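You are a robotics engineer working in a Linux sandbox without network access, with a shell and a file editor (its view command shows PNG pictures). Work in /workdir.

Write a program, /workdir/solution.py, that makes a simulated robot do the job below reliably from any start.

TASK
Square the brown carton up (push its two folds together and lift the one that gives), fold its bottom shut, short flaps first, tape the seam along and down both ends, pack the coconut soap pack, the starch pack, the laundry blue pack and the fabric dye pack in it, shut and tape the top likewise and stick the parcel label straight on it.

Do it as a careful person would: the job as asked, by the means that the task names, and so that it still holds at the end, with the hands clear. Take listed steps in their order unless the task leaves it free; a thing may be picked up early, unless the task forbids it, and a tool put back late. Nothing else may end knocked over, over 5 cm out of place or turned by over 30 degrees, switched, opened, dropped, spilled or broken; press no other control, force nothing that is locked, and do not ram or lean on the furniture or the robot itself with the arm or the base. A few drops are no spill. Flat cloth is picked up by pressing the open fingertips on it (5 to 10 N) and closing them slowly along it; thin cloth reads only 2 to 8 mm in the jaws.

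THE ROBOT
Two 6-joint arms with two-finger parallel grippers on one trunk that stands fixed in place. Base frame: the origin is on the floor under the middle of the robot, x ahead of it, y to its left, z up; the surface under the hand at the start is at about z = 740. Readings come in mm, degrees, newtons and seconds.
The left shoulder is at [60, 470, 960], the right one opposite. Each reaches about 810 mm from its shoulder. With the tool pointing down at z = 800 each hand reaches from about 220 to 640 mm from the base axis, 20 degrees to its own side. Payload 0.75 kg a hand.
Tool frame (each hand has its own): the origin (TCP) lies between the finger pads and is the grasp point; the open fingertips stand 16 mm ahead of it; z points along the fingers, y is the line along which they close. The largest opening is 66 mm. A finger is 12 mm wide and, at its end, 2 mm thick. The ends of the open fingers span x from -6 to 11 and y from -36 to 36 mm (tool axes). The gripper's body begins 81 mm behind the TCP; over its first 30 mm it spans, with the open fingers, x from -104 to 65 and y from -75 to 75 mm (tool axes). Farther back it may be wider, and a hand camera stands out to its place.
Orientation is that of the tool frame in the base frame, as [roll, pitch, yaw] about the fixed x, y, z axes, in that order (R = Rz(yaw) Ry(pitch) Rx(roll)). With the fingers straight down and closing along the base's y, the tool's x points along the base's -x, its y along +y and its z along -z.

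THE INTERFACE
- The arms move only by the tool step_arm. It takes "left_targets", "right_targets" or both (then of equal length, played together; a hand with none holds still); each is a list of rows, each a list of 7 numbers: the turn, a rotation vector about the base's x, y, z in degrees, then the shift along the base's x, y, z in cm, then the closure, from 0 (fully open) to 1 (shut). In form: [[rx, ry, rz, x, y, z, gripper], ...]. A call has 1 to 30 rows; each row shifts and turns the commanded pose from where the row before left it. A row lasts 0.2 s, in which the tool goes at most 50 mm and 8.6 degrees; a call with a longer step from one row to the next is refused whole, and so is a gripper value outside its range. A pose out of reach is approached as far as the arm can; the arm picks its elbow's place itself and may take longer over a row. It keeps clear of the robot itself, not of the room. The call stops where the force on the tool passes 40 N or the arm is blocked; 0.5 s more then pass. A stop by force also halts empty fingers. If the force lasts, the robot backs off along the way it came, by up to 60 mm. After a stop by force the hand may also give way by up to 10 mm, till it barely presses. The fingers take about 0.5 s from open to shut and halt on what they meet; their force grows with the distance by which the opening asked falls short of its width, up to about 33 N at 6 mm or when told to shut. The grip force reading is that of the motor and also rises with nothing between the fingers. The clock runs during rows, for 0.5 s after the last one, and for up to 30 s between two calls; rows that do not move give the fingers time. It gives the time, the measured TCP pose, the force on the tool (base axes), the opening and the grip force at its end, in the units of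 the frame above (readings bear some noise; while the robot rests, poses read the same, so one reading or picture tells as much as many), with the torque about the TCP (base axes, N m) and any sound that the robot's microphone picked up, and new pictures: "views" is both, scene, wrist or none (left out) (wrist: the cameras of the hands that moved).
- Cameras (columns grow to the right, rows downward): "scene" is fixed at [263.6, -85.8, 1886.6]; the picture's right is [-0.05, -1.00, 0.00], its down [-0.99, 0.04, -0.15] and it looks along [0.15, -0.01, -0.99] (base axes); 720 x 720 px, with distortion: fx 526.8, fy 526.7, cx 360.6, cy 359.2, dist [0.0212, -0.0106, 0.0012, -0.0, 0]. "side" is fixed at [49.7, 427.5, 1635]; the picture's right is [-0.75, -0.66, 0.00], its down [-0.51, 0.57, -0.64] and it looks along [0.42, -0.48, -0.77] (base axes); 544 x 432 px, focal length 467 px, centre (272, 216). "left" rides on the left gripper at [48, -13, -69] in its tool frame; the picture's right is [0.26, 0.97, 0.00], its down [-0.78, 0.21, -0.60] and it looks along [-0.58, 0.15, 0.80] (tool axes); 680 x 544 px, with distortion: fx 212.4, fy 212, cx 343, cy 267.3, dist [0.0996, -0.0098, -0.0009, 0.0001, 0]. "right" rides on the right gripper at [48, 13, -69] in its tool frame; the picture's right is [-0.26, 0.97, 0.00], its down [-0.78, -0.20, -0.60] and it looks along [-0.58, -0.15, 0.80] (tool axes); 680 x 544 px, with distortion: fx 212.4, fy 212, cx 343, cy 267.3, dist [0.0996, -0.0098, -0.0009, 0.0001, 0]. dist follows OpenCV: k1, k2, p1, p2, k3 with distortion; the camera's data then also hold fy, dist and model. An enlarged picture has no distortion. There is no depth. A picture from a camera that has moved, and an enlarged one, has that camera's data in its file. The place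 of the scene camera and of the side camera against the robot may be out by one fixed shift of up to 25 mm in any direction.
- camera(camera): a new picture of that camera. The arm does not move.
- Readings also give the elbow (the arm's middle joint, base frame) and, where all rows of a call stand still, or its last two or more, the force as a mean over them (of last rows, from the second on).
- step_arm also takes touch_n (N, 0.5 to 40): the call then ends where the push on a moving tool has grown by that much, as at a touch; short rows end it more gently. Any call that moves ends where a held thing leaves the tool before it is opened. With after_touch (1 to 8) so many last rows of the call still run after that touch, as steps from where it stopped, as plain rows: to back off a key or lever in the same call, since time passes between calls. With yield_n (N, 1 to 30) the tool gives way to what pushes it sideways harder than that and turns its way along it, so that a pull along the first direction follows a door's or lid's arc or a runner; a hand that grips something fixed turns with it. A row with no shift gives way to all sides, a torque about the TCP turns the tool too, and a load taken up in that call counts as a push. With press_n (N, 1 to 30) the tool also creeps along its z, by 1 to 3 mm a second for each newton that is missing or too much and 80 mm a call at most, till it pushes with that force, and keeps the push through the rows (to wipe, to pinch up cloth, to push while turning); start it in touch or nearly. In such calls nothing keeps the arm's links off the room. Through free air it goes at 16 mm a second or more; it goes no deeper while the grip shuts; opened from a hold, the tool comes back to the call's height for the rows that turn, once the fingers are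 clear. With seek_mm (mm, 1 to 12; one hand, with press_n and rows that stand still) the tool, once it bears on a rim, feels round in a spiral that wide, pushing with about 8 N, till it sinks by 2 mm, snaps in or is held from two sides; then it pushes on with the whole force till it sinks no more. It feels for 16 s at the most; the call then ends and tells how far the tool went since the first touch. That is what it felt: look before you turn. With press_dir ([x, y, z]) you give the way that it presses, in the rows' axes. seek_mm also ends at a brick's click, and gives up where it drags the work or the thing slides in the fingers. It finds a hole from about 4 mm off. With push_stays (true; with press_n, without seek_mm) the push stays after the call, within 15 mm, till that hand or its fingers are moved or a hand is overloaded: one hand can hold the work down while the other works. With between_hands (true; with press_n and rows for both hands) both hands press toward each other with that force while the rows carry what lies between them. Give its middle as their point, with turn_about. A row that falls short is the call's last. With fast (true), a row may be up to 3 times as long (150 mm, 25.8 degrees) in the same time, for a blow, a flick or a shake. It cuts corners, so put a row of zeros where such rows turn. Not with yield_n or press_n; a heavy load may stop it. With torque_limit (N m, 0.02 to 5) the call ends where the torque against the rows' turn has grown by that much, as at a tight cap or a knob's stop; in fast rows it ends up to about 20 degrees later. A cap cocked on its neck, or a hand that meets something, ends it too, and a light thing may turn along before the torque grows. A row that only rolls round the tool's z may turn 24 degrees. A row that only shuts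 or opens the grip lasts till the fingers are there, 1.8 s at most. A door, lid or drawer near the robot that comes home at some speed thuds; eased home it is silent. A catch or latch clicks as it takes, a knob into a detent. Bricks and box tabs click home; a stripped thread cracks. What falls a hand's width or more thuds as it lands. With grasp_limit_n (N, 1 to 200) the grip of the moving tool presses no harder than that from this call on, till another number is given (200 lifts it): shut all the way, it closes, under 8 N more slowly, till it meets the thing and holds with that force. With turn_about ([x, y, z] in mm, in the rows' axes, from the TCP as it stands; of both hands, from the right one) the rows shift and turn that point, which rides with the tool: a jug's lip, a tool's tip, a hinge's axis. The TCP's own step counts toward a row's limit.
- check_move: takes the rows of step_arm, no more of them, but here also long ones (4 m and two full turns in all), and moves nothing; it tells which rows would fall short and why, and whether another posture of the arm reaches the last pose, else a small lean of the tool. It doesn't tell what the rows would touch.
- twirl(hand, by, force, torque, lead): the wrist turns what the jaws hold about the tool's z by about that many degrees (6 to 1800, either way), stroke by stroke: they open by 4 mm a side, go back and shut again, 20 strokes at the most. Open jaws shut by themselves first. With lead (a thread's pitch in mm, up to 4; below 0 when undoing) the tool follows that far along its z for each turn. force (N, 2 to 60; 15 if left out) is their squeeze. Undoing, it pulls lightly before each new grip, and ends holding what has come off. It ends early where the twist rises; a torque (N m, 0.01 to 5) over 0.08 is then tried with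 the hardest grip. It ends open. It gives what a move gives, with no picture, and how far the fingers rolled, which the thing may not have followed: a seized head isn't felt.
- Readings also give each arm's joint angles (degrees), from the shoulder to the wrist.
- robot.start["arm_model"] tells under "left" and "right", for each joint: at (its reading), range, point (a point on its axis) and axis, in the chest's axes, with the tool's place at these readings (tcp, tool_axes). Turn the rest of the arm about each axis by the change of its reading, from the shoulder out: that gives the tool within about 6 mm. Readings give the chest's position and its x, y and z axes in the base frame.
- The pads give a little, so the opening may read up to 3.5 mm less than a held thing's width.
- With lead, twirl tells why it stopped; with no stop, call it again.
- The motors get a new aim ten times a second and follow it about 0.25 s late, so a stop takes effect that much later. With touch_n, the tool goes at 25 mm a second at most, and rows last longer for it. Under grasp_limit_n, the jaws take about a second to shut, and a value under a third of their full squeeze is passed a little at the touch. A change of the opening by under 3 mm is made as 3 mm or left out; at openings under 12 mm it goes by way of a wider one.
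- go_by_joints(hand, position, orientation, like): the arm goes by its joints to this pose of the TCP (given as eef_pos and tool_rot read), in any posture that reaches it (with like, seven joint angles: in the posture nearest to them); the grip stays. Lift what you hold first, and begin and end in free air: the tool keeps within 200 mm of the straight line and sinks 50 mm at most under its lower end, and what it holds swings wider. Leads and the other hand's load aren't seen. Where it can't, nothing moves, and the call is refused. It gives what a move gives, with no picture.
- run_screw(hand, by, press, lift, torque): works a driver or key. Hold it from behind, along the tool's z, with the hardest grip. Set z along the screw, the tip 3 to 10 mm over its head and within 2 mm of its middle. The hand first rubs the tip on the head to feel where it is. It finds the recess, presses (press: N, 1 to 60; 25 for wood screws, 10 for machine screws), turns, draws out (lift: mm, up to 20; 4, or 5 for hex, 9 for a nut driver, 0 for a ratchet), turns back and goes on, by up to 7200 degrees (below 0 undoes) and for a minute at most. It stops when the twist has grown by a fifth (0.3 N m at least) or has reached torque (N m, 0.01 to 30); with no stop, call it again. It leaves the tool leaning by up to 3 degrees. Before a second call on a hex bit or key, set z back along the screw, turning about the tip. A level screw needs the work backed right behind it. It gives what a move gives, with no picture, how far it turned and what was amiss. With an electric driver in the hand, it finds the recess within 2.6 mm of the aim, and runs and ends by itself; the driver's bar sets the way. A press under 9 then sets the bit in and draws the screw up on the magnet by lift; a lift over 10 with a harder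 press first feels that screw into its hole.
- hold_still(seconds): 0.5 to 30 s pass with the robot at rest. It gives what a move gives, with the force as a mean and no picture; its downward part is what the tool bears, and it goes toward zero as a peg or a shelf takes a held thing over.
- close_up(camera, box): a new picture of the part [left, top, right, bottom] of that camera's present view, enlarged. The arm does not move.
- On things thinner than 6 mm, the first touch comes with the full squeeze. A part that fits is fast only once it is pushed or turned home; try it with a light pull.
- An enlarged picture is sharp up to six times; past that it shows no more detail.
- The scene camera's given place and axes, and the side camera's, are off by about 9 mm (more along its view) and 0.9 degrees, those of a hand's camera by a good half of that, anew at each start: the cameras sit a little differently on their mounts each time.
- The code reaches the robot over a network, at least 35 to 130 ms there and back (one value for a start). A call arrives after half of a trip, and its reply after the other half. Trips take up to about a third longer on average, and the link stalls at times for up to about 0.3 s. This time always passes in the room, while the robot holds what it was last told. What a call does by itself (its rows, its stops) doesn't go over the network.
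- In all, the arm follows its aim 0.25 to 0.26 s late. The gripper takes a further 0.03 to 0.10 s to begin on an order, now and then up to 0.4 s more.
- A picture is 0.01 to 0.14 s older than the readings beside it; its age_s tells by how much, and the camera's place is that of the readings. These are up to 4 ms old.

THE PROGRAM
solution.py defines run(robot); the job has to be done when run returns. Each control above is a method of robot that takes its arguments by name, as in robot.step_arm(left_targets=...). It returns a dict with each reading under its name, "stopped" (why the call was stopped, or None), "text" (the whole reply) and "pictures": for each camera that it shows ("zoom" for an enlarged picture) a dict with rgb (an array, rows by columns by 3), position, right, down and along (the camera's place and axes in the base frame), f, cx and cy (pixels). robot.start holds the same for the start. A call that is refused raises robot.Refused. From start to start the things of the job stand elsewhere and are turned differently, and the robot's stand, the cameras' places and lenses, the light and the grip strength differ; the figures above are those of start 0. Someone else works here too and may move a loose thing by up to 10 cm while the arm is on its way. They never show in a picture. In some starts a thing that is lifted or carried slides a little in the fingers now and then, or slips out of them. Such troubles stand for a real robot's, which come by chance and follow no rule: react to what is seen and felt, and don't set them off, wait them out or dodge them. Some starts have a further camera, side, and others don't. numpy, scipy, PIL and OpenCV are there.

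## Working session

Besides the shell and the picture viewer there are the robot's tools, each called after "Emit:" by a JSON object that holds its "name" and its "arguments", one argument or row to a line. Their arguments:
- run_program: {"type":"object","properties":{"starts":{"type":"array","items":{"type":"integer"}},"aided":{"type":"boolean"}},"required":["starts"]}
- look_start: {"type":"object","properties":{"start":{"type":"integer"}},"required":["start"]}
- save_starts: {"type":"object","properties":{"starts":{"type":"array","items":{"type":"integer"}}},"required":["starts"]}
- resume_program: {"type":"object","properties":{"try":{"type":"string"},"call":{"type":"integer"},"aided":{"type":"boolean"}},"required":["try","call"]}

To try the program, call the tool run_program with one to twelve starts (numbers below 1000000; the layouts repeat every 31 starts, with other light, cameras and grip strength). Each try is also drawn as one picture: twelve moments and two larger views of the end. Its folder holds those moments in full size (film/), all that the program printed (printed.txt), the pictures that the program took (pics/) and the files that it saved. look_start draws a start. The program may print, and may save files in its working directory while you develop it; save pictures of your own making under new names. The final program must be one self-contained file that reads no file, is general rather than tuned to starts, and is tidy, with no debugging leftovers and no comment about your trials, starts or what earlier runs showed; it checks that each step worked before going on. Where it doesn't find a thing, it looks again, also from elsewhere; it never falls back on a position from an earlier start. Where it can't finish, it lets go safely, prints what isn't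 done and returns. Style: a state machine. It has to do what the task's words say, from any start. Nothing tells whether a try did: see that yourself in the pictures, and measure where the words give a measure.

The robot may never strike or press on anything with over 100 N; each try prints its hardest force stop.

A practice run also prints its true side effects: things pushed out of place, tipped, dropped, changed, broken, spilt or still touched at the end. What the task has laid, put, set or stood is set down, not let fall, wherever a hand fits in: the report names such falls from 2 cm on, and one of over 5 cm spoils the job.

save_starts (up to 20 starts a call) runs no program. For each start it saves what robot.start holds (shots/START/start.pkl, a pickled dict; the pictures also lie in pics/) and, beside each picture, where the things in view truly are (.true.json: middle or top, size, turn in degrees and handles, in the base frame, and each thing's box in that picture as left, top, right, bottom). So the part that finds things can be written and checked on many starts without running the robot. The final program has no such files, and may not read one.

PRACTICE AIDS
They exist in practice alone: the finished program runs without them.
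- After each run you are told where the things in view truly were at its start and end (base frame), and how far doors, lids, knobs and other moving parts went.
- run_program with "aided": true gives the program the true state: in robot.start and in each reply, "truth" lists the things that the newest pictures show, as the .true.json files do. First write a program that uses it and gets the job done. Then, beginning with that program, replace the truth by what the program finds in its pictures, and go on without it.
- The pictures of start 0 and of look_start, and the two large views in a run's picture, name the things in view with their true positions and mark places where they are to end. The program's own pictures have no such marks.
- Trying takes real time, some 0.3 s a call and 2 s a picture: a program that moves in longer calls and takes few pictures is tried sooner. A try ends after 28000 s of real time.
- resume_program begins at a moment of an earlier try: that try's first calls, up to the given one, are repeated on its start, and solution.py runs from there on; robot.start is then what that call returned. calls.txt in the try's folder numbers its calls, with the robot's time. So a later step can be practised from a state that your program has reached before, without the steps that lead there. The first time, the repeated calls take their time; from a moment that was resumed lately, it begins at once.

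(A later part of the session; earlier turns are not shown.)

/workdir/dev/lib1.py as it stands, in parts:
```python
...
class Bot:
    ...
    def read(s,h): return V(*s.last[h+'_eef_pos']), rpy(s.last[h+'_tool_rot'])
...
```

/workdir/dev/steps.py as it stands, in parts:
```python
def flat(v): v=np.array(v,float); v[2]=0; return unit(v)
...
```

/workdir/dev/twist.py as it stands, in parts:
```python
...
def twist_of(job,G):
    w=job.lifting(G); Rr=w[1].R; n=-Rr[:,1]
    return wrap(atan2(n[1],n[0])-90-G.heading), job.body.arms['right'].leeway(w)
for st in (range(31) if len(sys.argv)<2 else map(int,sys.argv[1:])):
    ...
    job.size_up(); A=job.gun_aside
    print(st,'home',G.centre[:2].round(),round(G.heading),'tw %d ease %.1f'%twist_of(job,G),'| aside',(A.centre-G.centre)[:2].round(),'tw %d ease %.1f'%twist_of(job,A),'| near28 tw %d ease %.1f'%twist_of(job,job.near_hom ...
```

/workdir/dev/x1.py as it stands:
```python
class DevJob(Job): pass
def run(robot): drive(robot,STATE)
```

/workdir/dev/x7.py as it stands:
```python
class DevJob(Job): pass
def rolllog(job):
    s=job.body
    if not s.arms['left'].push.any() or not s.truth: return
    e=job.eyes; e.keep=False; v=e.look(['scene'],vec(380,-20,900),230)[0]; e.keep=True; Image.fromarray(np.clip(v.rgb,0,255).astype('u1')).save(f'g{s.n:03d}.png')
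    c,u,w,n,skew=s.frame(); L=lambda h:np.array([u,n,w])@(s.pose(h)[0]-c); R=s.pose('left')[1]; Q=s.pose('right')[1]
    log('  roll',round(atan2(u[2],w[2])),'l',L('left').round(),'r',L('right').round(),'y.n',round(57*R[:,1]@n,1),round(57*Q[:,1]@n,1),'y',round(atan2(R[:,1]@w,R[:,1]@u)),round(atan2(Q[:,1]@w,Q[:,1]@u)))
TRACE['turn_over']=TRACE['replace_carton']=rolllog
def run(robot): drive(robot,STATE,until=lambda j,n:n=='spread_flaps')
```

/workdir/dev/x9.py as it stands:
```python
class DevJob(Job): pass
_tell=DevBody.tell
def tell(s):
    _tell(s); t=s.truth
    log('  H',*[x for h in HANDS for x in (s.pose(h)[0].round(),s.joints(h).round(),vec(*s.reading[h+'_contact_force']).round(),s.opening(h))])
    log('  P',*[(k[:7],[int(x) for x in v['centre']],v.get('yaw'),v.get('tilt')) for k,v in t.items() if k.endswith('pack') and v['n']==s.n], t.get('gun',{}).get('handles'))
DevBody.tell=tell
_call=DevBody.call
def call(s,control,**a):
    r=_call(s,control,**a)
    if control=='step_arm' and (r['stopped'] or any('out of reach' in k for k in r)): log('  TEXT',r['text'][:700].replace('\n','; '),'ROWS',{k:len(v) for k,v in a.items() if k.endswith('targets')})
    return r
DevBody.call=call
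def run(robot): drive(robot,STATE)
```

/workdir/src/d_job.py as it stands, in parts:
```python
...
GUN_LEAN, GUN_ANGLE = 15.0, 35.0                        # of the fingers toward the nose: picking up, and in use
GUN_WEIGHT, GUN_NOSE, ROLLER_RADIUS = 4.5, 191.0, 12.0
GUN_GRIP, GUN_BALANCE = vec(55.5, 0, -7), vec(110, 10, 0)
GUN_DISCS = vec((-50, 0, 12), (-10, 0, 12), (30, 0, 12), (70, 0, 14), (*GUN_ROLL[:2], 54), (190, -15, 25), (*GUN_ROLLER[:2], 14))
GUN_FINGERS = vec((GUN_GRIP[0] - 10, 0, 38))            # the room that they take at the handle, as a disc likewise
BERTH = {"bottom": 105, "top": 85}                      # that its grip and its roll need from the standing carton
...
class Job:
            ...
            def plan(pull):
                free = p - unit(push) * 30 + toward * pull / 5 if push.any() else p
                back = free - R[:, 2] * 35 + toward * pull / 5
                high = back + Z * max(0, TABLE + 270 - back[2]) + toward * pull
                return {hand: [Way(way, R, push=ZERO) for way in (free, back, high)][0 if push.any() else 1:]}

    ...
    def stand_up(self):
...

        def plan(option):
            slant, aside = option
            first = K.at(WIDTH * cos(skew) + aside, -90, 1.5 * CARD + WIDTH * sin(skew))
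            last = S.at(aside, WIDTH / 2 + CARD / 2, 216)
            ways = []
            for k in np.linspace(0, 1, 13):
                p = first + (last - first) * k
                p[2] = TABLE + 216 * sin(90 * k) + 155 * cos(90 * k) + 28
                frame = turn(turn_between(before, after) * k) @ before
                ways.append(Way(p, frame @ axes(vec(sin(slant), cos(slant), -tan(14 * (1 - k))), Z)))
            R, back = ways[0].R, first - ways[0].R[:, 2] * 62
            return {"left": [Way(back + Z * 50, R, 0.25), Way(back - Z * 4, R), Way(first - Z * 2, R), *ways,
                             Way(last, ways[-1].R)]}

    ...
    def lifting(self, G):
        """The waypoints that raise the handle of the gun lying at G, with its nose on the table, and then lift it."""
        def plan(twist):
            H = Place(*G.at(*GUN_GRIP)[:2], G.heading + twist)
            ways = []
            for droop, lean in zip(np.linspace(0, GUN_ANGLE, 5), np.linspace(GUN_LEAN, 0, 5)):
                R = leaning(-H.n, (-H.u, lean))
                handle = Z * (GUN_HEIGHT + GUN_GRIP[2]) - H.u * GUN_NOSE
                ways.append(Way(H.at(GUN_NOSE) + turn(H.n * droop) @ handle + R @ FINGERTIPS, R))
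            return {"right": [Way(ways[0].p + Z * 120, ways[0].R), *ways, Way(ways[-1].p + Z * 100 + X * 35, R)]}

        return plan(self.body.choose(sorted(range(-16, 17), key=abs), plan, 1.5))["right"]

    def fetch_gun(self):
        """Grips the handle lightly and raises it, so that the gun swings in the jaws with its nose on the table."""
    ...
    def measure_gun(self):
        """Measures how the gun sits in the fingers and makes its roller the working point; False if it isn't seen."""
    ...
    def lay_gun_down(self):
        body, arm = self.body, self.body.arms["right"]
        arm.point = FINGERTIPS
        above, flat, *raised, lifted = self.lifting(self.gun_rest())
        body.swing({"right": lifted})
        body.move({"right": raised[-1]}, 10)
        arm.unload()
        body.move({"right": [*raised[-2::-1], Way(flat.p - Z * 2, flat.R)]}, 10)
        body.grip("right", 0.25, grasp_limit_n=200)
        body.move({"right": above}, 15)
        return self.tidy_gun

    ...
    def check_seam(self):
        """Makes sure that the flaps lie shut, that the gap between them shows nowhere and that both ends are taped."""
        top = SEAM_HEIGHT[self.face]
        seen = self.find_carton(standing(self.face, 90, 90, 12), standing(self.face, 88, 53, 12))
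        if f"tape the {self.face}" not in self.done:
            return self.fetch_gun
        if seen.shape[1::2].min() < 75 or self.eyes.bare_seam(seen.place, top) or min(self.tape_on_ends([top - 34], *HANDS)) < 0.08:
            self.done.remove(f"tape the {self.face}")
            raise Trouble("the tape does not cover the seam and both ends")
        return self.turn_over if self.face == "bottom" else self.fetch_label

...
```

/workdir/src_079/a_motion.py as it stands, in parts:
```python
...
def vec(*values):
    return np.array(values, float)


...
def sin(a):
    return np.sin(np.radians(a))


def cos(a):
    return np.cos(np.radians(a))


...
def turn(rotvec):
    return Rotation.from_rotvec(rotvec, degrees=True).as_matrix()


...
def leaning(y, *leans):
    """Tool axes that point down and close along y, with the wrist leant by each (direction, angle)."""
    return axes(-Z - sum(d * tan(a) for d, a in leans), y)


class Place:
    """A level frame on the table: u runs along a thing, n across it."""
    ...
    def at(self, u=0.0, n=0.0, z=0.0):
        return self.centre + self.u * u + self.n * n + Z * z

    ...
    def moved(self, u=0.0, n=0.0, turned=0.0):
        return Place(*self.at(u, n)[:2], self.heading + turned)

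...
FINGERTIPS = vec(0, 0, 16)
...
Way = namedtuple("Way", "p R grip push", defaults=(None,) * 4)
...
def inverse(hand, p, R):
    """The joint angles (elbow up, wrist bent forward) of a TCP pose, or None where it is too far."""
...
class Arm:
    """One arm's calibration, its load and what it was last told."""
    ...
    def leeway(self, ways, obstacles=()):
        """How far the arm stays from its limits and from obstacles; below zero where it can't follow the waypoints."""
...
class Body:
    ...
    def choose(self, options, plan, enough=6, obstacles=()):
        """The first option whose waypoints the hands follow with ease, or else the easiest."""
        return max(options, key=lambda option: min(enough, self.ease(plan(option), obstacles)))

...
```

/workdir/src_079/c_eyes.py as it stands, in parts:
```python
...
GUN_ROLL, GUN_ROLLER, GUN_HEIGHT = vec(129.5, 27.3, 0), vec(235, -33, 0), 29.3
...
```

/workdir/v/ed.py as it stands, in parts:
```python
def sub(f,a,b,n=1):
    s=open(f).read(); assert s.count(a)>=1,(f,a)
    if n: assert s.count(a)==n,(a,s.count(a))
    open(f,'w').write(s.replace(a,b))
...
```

```bash
cd /workdir && cat v/ed.py && cat > /tmp/e1.py <<'EOF'
exec(open('/workdir/v/ed.py').read())
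sub(D,'''        def plan(twist):
            H = Place(*G.at(*GUN_GRIP)[:2], G.heading + twist)
            ways = []
            for droop, lean in zip(np.linspace(0, GUN_ANGLE, 5), np.linspace(GUN_LEAN, 0, 5)):''','''        def plan(option):
            twist, upright = option
            H = Place(*G.at(*GUN_GRIP)[:2], G.heading + twist)
            ways = []
            for droop, lean in zip(np.linspace(0, GUN_ANGLE, 5), np.linspace(GUN_LEAN - upright, 0, 5)):''')
sub(D,'''        return plan(self.body.choose(sorted(range(-16, 17), key=abs), plan, 1.5))["right"]''','''        options = sorted(product(range(-16, 17), range(5)), key=lambda option: abs(option[0]) + 1.5 * option[1])
        return plan(self.body.choose(options, plan, 1.5))["right"]''')
EOF
python3 /tmp/e1.py && sed -i "s/return wrap(atan2(n\[1\],n\[0\])-90-G.heading), job/return wrap(atan2(n[1],n[0])-90-G.heading), np.degrees(np.arccos(-Rr[2,2])), job/; s/tw %d ease/tw %.0f lean %.0f ease/g" dev/twist.py && python3 dev/twist.py 0 1 3 7 11 12 15 16 17 19 24 26 28
```

```text
def sub(f,a,b,n=1):
    s=open(f).read(); assert s.count(a)>=1,(f,a)
    if n: assert s.count(a)==n,(a,s.count(a))
    open(f,'w').write(s.replace(a,b))
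A,B,C,D,M='src/a_motion.py','src/b_vision.py','src/c_eyes.py','src/d_job.py','src/e_machine.py'
0 home [ 374. -422.] -3 tw -2 lean 15 ease 2.1 | aside [0. 0.] tw -2 lean 15 ease 2.1 | near28 tw -2 lean 15 ease 2.1
1 home [ 399. -447.] 13 tw 4 lean 15 ease 2.3 | aside [0. 0.] tw 4 lean 15 ease 2.3 | near28 tw 4 lean 15 ease 2.3
3 home [ 332. -344.] -7 tw 0 lean 15 ease 9.1 | aside [-70. -30.] tw 0 lean 15 ease 2.2 | near28 tw 0 lean 15 ease 6.3
7 home [ 410. -330.] 1 tw 0 lean 15 ease 6.8 | aside [  0. -35.] tw 0 lean 15 ease 3.0 | near28 tw 0 lean 15 ease 3.8
11 home [ 423. -334.] 14 tw -7 lean 15 ease 2.1 | aside [0. 0.] tw -7 lean 15 ease 2.1 | near28 tw -7 lean 15 ease 2.1
12 home [ 339. -426.] 4 tw -7 lean 15 ease 1.6 | aside [0. 0.] tw -7 lean 15 ease 1.6 | near28 tw -7 lean 15 ease 1.6
15 home [ 357. -381.] 0 tw 0 lean 15 ease 3.5 | aside [0. 0.] tw 0 lean 15 ease 3.5 | near28 tw 0 lean 15 ease 3.5
16 home [ 345. -437.] 0 tw -6 lean 15 ease 2.1 | aside [0. 0.] tw -6 lean 15 ease 2.1 | near28 tw -6 lean 15 ease 2.1
17 home [ 340. -357.] -7 tw 0 lean 15 ease 8.6 | aside [-70. -10.] tw 0 lean 15 ease 3.1 | near28 tw 0 lean 15 ease 6.2
19 home [ 337. -419.] -3 tw -1 lean 15 ease 2.1 | aside [0. 0.] tw -1 lean 15 ease 2.1 | near28 tw -1 lean 15 ease 2.1
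24 home [ 364. -419.] 7 tw -10 lean 15 ease 2.2 | aside [0. 0.] tw -10 lean 15 ease 2.2 | near28 tw -10 lean 15 ease 2.2
26 home [ 345. -374.] 8 tw -3 lean 15 ease 1.7 | aside [-45. -50.] tw -10 lean 14 ease 1.7 | near28 tw -6 lean 15 ease 2.2
28 home [ 408. -313.] 14 tw -4 lean 15 ease 2.2 | aside [0. 0.] tw -4 lean 15 ease 2.2 | near28 tw -4 lean 15 ease 2.2
```

```bash
cd /workdir && cat > /tmp/t2.py <<'EOF'
import sys,pickle
W='/workdir'; exec(''.join(open(W+f'/src/{n}.py').read() for n in ('a_motion','b_vision','c_eyes','d_job')))
np.set_printoptions(precision=0,suppress=True,linewidth=200)
arm=Arm('right')
def ways(G,twist,upright,late=0):
    out=[]
    for droop,lean,k in zip(np.linspace(0, GUN_ANGLE, 5), np.linspace(GUN_LEAN - upright, 0, 5),np.linspace(0,1,5)):
        H = Place(*G.at(*GUN_GRIP)[:2], G.heading + twist+late*k)
        R = leaning(-H.n, (-H.u, lean)); handle = Z * (GUN_HEIGHT + GUN_GRIP[2]) - H.u * GUN_NOSE
        out.append(Way(H.at(GUN_NOSE) + turn(H.n * droop) @ handle + R @ FINGERTIPS, R))
    return [Way(out[0].p + Z * 120, out[0].R), *out, Way(out[-1].p + Z * 100 + X * 35, R)]
for G in (Place(304,-418,9),Place(364,-419,7)):
  for o in ((0,0),(-5,0),(-10,0),(-16,0),(-5,4),(0,4,-10),(-4,2,-6)):
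    w=ways(G,*o); q=np.array([inverse('right',x.p-x.R@FINGERTIPS,x.R) for x in w])
    print(o,'ease %.1f'%arm.leeway(w),'q3',q[:,2].max().round(),'q4',q[:,3],'q5',q[:,4],'q6',q[:,5])
EOF
python3 /tmp/t2.py
```

```text
(0, 0) ease -6.9 q3 142.0 q4 [-1. -6. -2. -1. -0.  0.  0.] q5 [36.  7. 20. 32. 43. 54. 74.] q6 [-176. -171. -176. -177. -177. -178. -179.]
(-5, 0) ease -2.5 q3 142.0 q4 [ -4. -17.  -5.  -2.  -1.   0.   0.] q5 [36.  8. 20. 32. 43. 54. 74.] q6 [-168. -154. -167. -171. -172. -174. -174.]
(-10, 0) ease 0.9 q3 142.0 q4 [ -6. -26.  -8.  -3.  -1.   0.   0.] q5 [36.  9. 21. 32. 43. 54. 74.] q6 [-160. -140. -159. -165. -167. -169. -170.]
(-16, 0) ease 2.4 q3 141.0 q4 [ -9. -33. -11.  -5.  -2.   0.   0.] q5 [37. 10. 21. 33. 43. 54. 74.] q6 [-151. -126. -149. -157. -161. -164. -165.]
(-5, 4) ease -2.5 q3 139.0 q4 [-2. -7. -3. -1. -0.  0.  0.] q5 [41. 14. 25. 35. 45. 54. 74.] q6 [-170. -165. -169. -171. -173. -174. -174.]
(0, 4, -10) ease -4.6 q3 139.0 q4 [-1. -2. -2. -1. -1.  0.  0.] q5 [41. 14. 24. 35. 45. 54. 74.] q6 [-177. -175. -173. -171. -170. -169. -170.]
(-4, 2, -6) ease 1.6 q3 140.0 q4 [-3. -9. -4. -2. -1.  0.  0.] q5 [38. 11. 22. 34. 44. 54. 74.] q6 [-170. -164. -168. -169. -169. -169. -170.]
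(0, 0) ease -6.8 q3 129.0 q4 [-1. -3. -1. -0. -0.  0.  0.] q5 [38. 14. 26. 37. 48. 59. 79.] q6 [-177. -175. -177. -177. -178. -178. -179.]
(-5, 0) ease -2.3 q3 129.0 q4 [-3. -9. -4. -2. -1.  0.  0.] q5 [38. 15. 26. 37. 48. 59. 79.] q6 [-169. -164. -169. -171. -173. -174. -174.]
(-10, 0) ease 2.1 q3 129.0 q4 [ -6. -14.  -6.  -3.  -1.   0.   0.] q5 [38. 15. 26. 37. 48. 59. 79.] q6 [-162. -153. -162. -165. -168. -169. -170.]
(-16, 0) ease 7.5 q3 129.0 q4 [ -8. -19.  -8.  -4.  -2.   0.   0.] q5 [39. 16. 27. 38. 48. 58. 79.] q6 [-153. -141. -153. -158. -162. -164. -164.]
(-5, 4) ease -2.3 q3 126.0 q4 [-2. -4. -2. -1. -0.  0.  0.] q5 [43. 21. 30. 40. 49. 59. 79.] q6 [-171. -168. -171. -172. -173. -174. -174.]
(0, 4, -10) ease -5.2 q3 126.0 q4 [-1. -1. -1. -1. -1.  0.  0.] q5 [43. 20. 30. 40. 49. 59. 79.] q6 [-177. -176. -174. -172. -170. -169. -170.]
(-4, 2, -6) ease 0.7 q3 128.0 q4 [-2. -5. -3. -2. -1.  0.  0.] q5 [41. 17. 28. 39. 49. 59. 79.] q6 [-171. -168. -169. -169. -169. -169. -170.]
```

```bash
cd /workdir && cp src_079/d_job.py src/d_job.py && cat > /tmp/e1.py <<'EOF'
exec(open('/workdir/v/ed.py').read())
sub(D,'''        """The waypoints that raise the handle of the gun lying at G, with its nose on the table, and then lift it."""
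        def plan(twist):
            H = Place(*G.at(*GUN_GRIP)[:2], G.heading + twist)
            ways = []
            for droop, lean in zip(np.linspace(0, GUN_ANGLE, 5), np.linspace(GUN_LEAN, 0, 5)):
                R = leaning(-H.n, (-H.u, lean))
                handle = Z * (GUN_HEIGHT + GUN_GRIP[2]) - H.u * GUN_NOSE
                ways.append(Way(H.at(GUN_NOSE) + turn(H.n * droop) @ handle + R @ FINGERTIPS, R))
''','''        """The waypoints that raise the handle of the gun lying at G, with its nose on the table, and then lift it.

        Where the wrist is near its limit, the hand takes the handle askew, and turns as much again on the way up.
        """
        def plan(option):
            askew, upright = option
            nose, ways = Place(*G.at(*GUN_GRIP)[:2], G.heading + askew).moved(GUN_NOSE), []
            for k in np.linspace(0, 1, 5):
                H = nose.moved(turned=askew * k)
                R = leaning(-H.n, (-H.u, (GUN_LEAN - upright) * (1 - k)))
                handle = Z * (GUN_HEIGHT + GUN_GRIP[2]) - H.u * GUN_NOSE
                ways.append(Way(H.centre + turn(H.n * GUN_ANGLE * k) @ handle + R @ FINGERTIPS, R))
''')
sub(D,'''        return plan(self.body.choose(sorted(range(-16, 17), key=abs), plan, 1.5))["right"]''','''        options = sorted(product(np.arange(-10, 10.5, 0.5), range(4)), key=lambda option: abs(option[0]) + 1.5 * option[1])
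        return plan(self.body.choose(options, plan, 1.5))["right"]''')
sub(D,'''        body, arm = self.body, self.body.arms["right"]
        arm.point = FINGERTIPS
        above, flat''','''        """Lowers the gun nose first; where it has sunk in the jaws, the hand stops that much higher."""
        body, arm = self.body, self.body.arms["right"]
        sunk = np.clip(GUN_SEAT - arm.point @ self.gun_axes[:, 2], 0, 14) if self.measure_gun() else 2
        arm.point = FINGERTIPS
        above, flat''')
sub(D,'Way(flat.p - Z * 2, flat.R)]}, 10)','Way(flat.p + Z * (sunk - 2), flat.R)]}, 10)')
sub(D,'''GUN_GRIP, GUN_BALANCE = vec(55.5, 0, -7), vec(110, 10, 0)
''','''GUN_GRIP, GUN_BALANCE = vec(55.5, 0, -7), vec(110, 10, 0)
GUN_SEAT = 13.0                                         # how far the handle's middle lies above the TCP in a full grip
''')
sub(D,'seen.shape[1::2].min() < 75 or','seen.shape[1::2].min() < 66 or')
EOF
python3 /tmp/e1.py && sed -i "s/tw %.0f/tw %.1f/g" dev/twist.py && python3 dev/twist.py 0 1 3 7 11 12 15 16 17 19 24 26 28; cat runs/080_start*/log.txt | grep inhand | python3 -c "
import sys,re,numpy as np
r=[]
for l in sys.stdin:
    v=[float(x) for x in re.findall(r'-?\d+\.?\d*',l.split('#')[1])]
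    n,x,y,z,a,s,tx,ty,tz,ta=v[:10]
    r.append((x*np.sin(np.radians(a))-z*np.cos(np.radians(a)),tx*np.sin(np.radians(ta))-tz*np.cos(np.radians(ta))))
r=np.array(r); print(len(r),np.percentile(r,[0,5,25,50,75,95,100],axis=0).round(1).T,(r[:,0]-r[:,1]).mean(),(r[:,0]-r[:,1]).std())"
```

```text
0 home [ 374. -422.] -3 tw -1.0 lean 15 ease 2.6 | aside [0. 0.] tw -1.0 lean 15 ease 2.6 | near28 tw -1.0 lean 15 ease 2.6
1 home [ 399. -447.] 13 tw 1.5 lean 15 ease 2.1 | aside [0. 0.] tw 1.5 lean 15 ease 2.1 | near28 tw 1.5 lean 15 ease 2.1
3 home [ 332. -344.] -7 tw 0.0 lean 15 ease 9.1 | aside [-70. -30.] tw 0.0 lean 15 ease 2.2 | near28 tw 0.0 lean 15 ease 6.3
7 home [ 410. -330.] 1 tw 0.0 lean 15 ease 6.8 | aside [  0. -35.] tw 0.0 lean 15 ease 3.0 | near28 tw 0.0 lean 15 ease 3.8
11 home [ 423. -334.] 14 tw -3.0 lean 15 ease 2.3 | aside [0. 0.] tw -3.0 lean 15 ease 2.3 | near28 tw -3.0 lean 15 ease 2.3
12 home [ 339. -426.] 4 tw -3.0 lean 15 ease 2.0 | aside [0. 0.] tw -3.0 lean 15 ease 2.0 | near28 tw -3.0 lean 15 ease 2.0
15 home [ 357. -381.] 0 tw 0.0 lean 15 ease 3.5 | aside [0. 0.] tw 0.0 lean 15 ease 3.5 | near28 tw 0.0 lean 15 ease 3.5
16 home [ 345. -437.] 0 tw -2.5 lean 15 ease 2.3 | aside [0. 0.] tw -2.5 lean 15 ease 2.3 | near28 tw -2.5 lean 15 ease 2.3
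17 home [ 340. -357.] -7 tw 0.0 lean 15 ease 8.6 | aside [-70. -10.] tw 0.0 lean 15 ease 3.1 | near28 tw 0.0 lean 15 ease 6.2
19 home [ 337. -419.] -3 tw -0.5 lean 15 ease 2.3 | aside [0. 0.] tw -0.5 lean 15 ease 2.3 | near28 tw -0.5 lean 15 ease 2.3
24 home [ 364. -419.] 7 tw -4.5 lean 15 ease 2.1 | aside [0. 0.] tw -4.5 lean 15 ease 2.1 | near28 tw -4.5 lean 15 ease 2.1
26 home [ 345. -374.] 8 tw -1.5 lean 15 ease 2.3 | aside [-45. -50.] tw -4.0 lean 13 ease 1.9 | near28 tw -2.5 lean 15 ease 2.5
28 home [ 408. -313.] 14 tw -1.5 lean 15 ease 1.9 | aside [0. 0.] tw -1.5 lean 15 ease 1.9 | near28 tw -1.5 lean 15 ease 1.9
107 [[ 4.6  6.5  9.2 10.9 11.8 12.6 13.1]
 [-0.9  2.8  6.6  9.7 13.7 16.5 19.2]] 0.2890688689432443 3.5448165722670635
```

```bash
cd /workdir && sed -i 's/^GUN_SEAT = 13.0 /GUN_SEAT = 12.0 /' src/d_job.py && grep -n "def drive" -A28 dev/shim.py | cut -c1-200; tail -5 dev/x7.py | cut -c1-200; cat mk.py
```

```text
132:def drive(robot,state,until=None,first=None):
133-    job,name=boot(robot,state); b=job.body
134-    def marked(f):
135-        def g(self,*a):
136-            b.mark(f.__name__ if not a else f'{f.__name__}:{a[0].__name__}')
137-            if until and until(self,f.__name__): raise Stop
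138-            try: return f(self,*a)
139-            except Trouble as e:
140-                log('TROUBLE',f.__name__,e); b.snap('trouble',mm=330); raise
141-        g.__name__=f.__name__; return g
142-    for n in STATES: setattr(DevJob,n,marked(getattr(DevJob,n)))
143-    name=first or name
144-    try: work(job,job.recover(getattr(job,name[8:])) if name.startswith('recover:') else getattr(job,name))
145-    except Stop: pass
146-    except Exception: log('CRASH',traceback.format_exc()[-600:])
147-    b.mark('end'); log('UNDONE',[x for x in STEPS if x not in job.done]); b.snap('end',mm=200); return job
148-STATES='get_ready calibrate survey size_up make_room square stand_up fold_short_flaps fold_long_flaps fetch_gun hold_flaps start_tape round_edge shift_hold tape_seam tape_far_end cut_tape clear_se
149-STATE=None; TRACE={}
150-def gunlog(job,tag='',look=True):
151-    b=job.body
152-    if look: e=job.eyes; e.keep=False; v=e.look(['scene'],job.carton.at(z=150),230)[0]; e.keep=True; Image.fromarray(np.clip(v.rgb,0,255).astype('u1')).save(f'g{b.n:03d}.png')
153-    g=b.truth['gun']; K=b.true_place(standing('top',0,0)); top=SEAM_HEIGHT[job.face]
154-    H,C=K.local(vec(*g['handles'][0])),K.local(vec(*g['centre'])); d=C-H; T=atan2(d[0],-d[2])-10.5
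155-    r=H+vec(235*sin(T)-33*cos(T),d[1]*2.5,-235*cos(T)-33*sin(T)-top)
156-    p,R=b.pose('right'); A=job.carton.local(p)-Z*top; gx=R@job.gun_axes[:,0]
157-    log('  G',tag,'true',r.round(),round(T),'arm',A.round(),round(atan2(gx@job.carton.u,-gx[2])),'K',job.carton.local(K.centre)[:2].round(),round(K.heading-job.carton.heading),'g',b.opening('right
    e=job.eyes; e.keep=False; v=e.look(['scene'],vec(380,-20,900),230)[0]; e.keep=True; Image.fromarray(np.clip(v.rgb,0,255).astype('u1')).save(f'g{s.n:03d}.png')
    c,u,w,n,skew=s.frame(); L=lambda h:np.array([u,n,w])@(s.pose(h)[0]-c); R=s.pose('left')[1]; Q=s.pose('right')[1]
    log('  roll',round(atan2(u[2],w[2])),'l',L('left').round(),'r',L('right').round(),'y.n',round(57*R[:,1]@n,1),round(57*Q[:,1]@n,1),'y',round(atan2(R[:,1]@w,R[:,1]@u)),round(atan2(Q[:,1]@w,Q[:,1]@u)
TRACE['turn_over']=TRACE['replace_carton']=rolllog
def run(robot): drive(robot,STATE,until=lambda j,n:n=='spread_flaps')
"""mk.py exp.py [run call]...: builds solution.py from src + shim + experiment (+ saved states for resumes)"""
import sys,pickle,base64,glob,os,zlib
def build(exp): return ''.join(open(f).read() for f in sorted(glob.glob('src/*.py'))+['dev/shim.py'])+open(exp).read()
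if __name__=='__main__':
    src=build(sys.argv[1]); A=sys.argv[2:]
    if A:
        st=[pickle.load(open((f'runs/{r}' if os.path.isdir(f'runs/{r}') else glob.glob(f'runs/{r}*')[0])+'/states.pkl','rb'))[int(c)] for r,c in zip(A[::2],A[1::2])]
        src+=f"import zlib\nSTATE=pickle.loads(zlib.decompress(base64.b64decode({base64.b64encode(zlib.compress(pickle.dumps(st)))!r})))\n"
    open('solution.py','w').write(src)
```

```bash
cd /workdir && python3 mk.py dev/x1.py && timeout 500 python3 dev/fake.py 15 | tail -3; tail -3 /tmp/fake15/log.txt | cut -c1-200; sed "s/^def run(robot): drive(robot,STATE)/def run(robot): drive(robot,STATE,until=lambda j,n:n=='turn_over')/" dev/x9.py > dev/x10.py && python3 mk.py dev/x10.py && tail -1 solution.py
```

```text
== end @498 t898
UNDONE []
cpu 25.191096782684326
 see#498 label [397 9] -27 s1.00 d0.2 
== end @498 t898
UNDONE []
def run(robot): drive(robot,STATE,until=lambda j,n:n=='turn_over')
```

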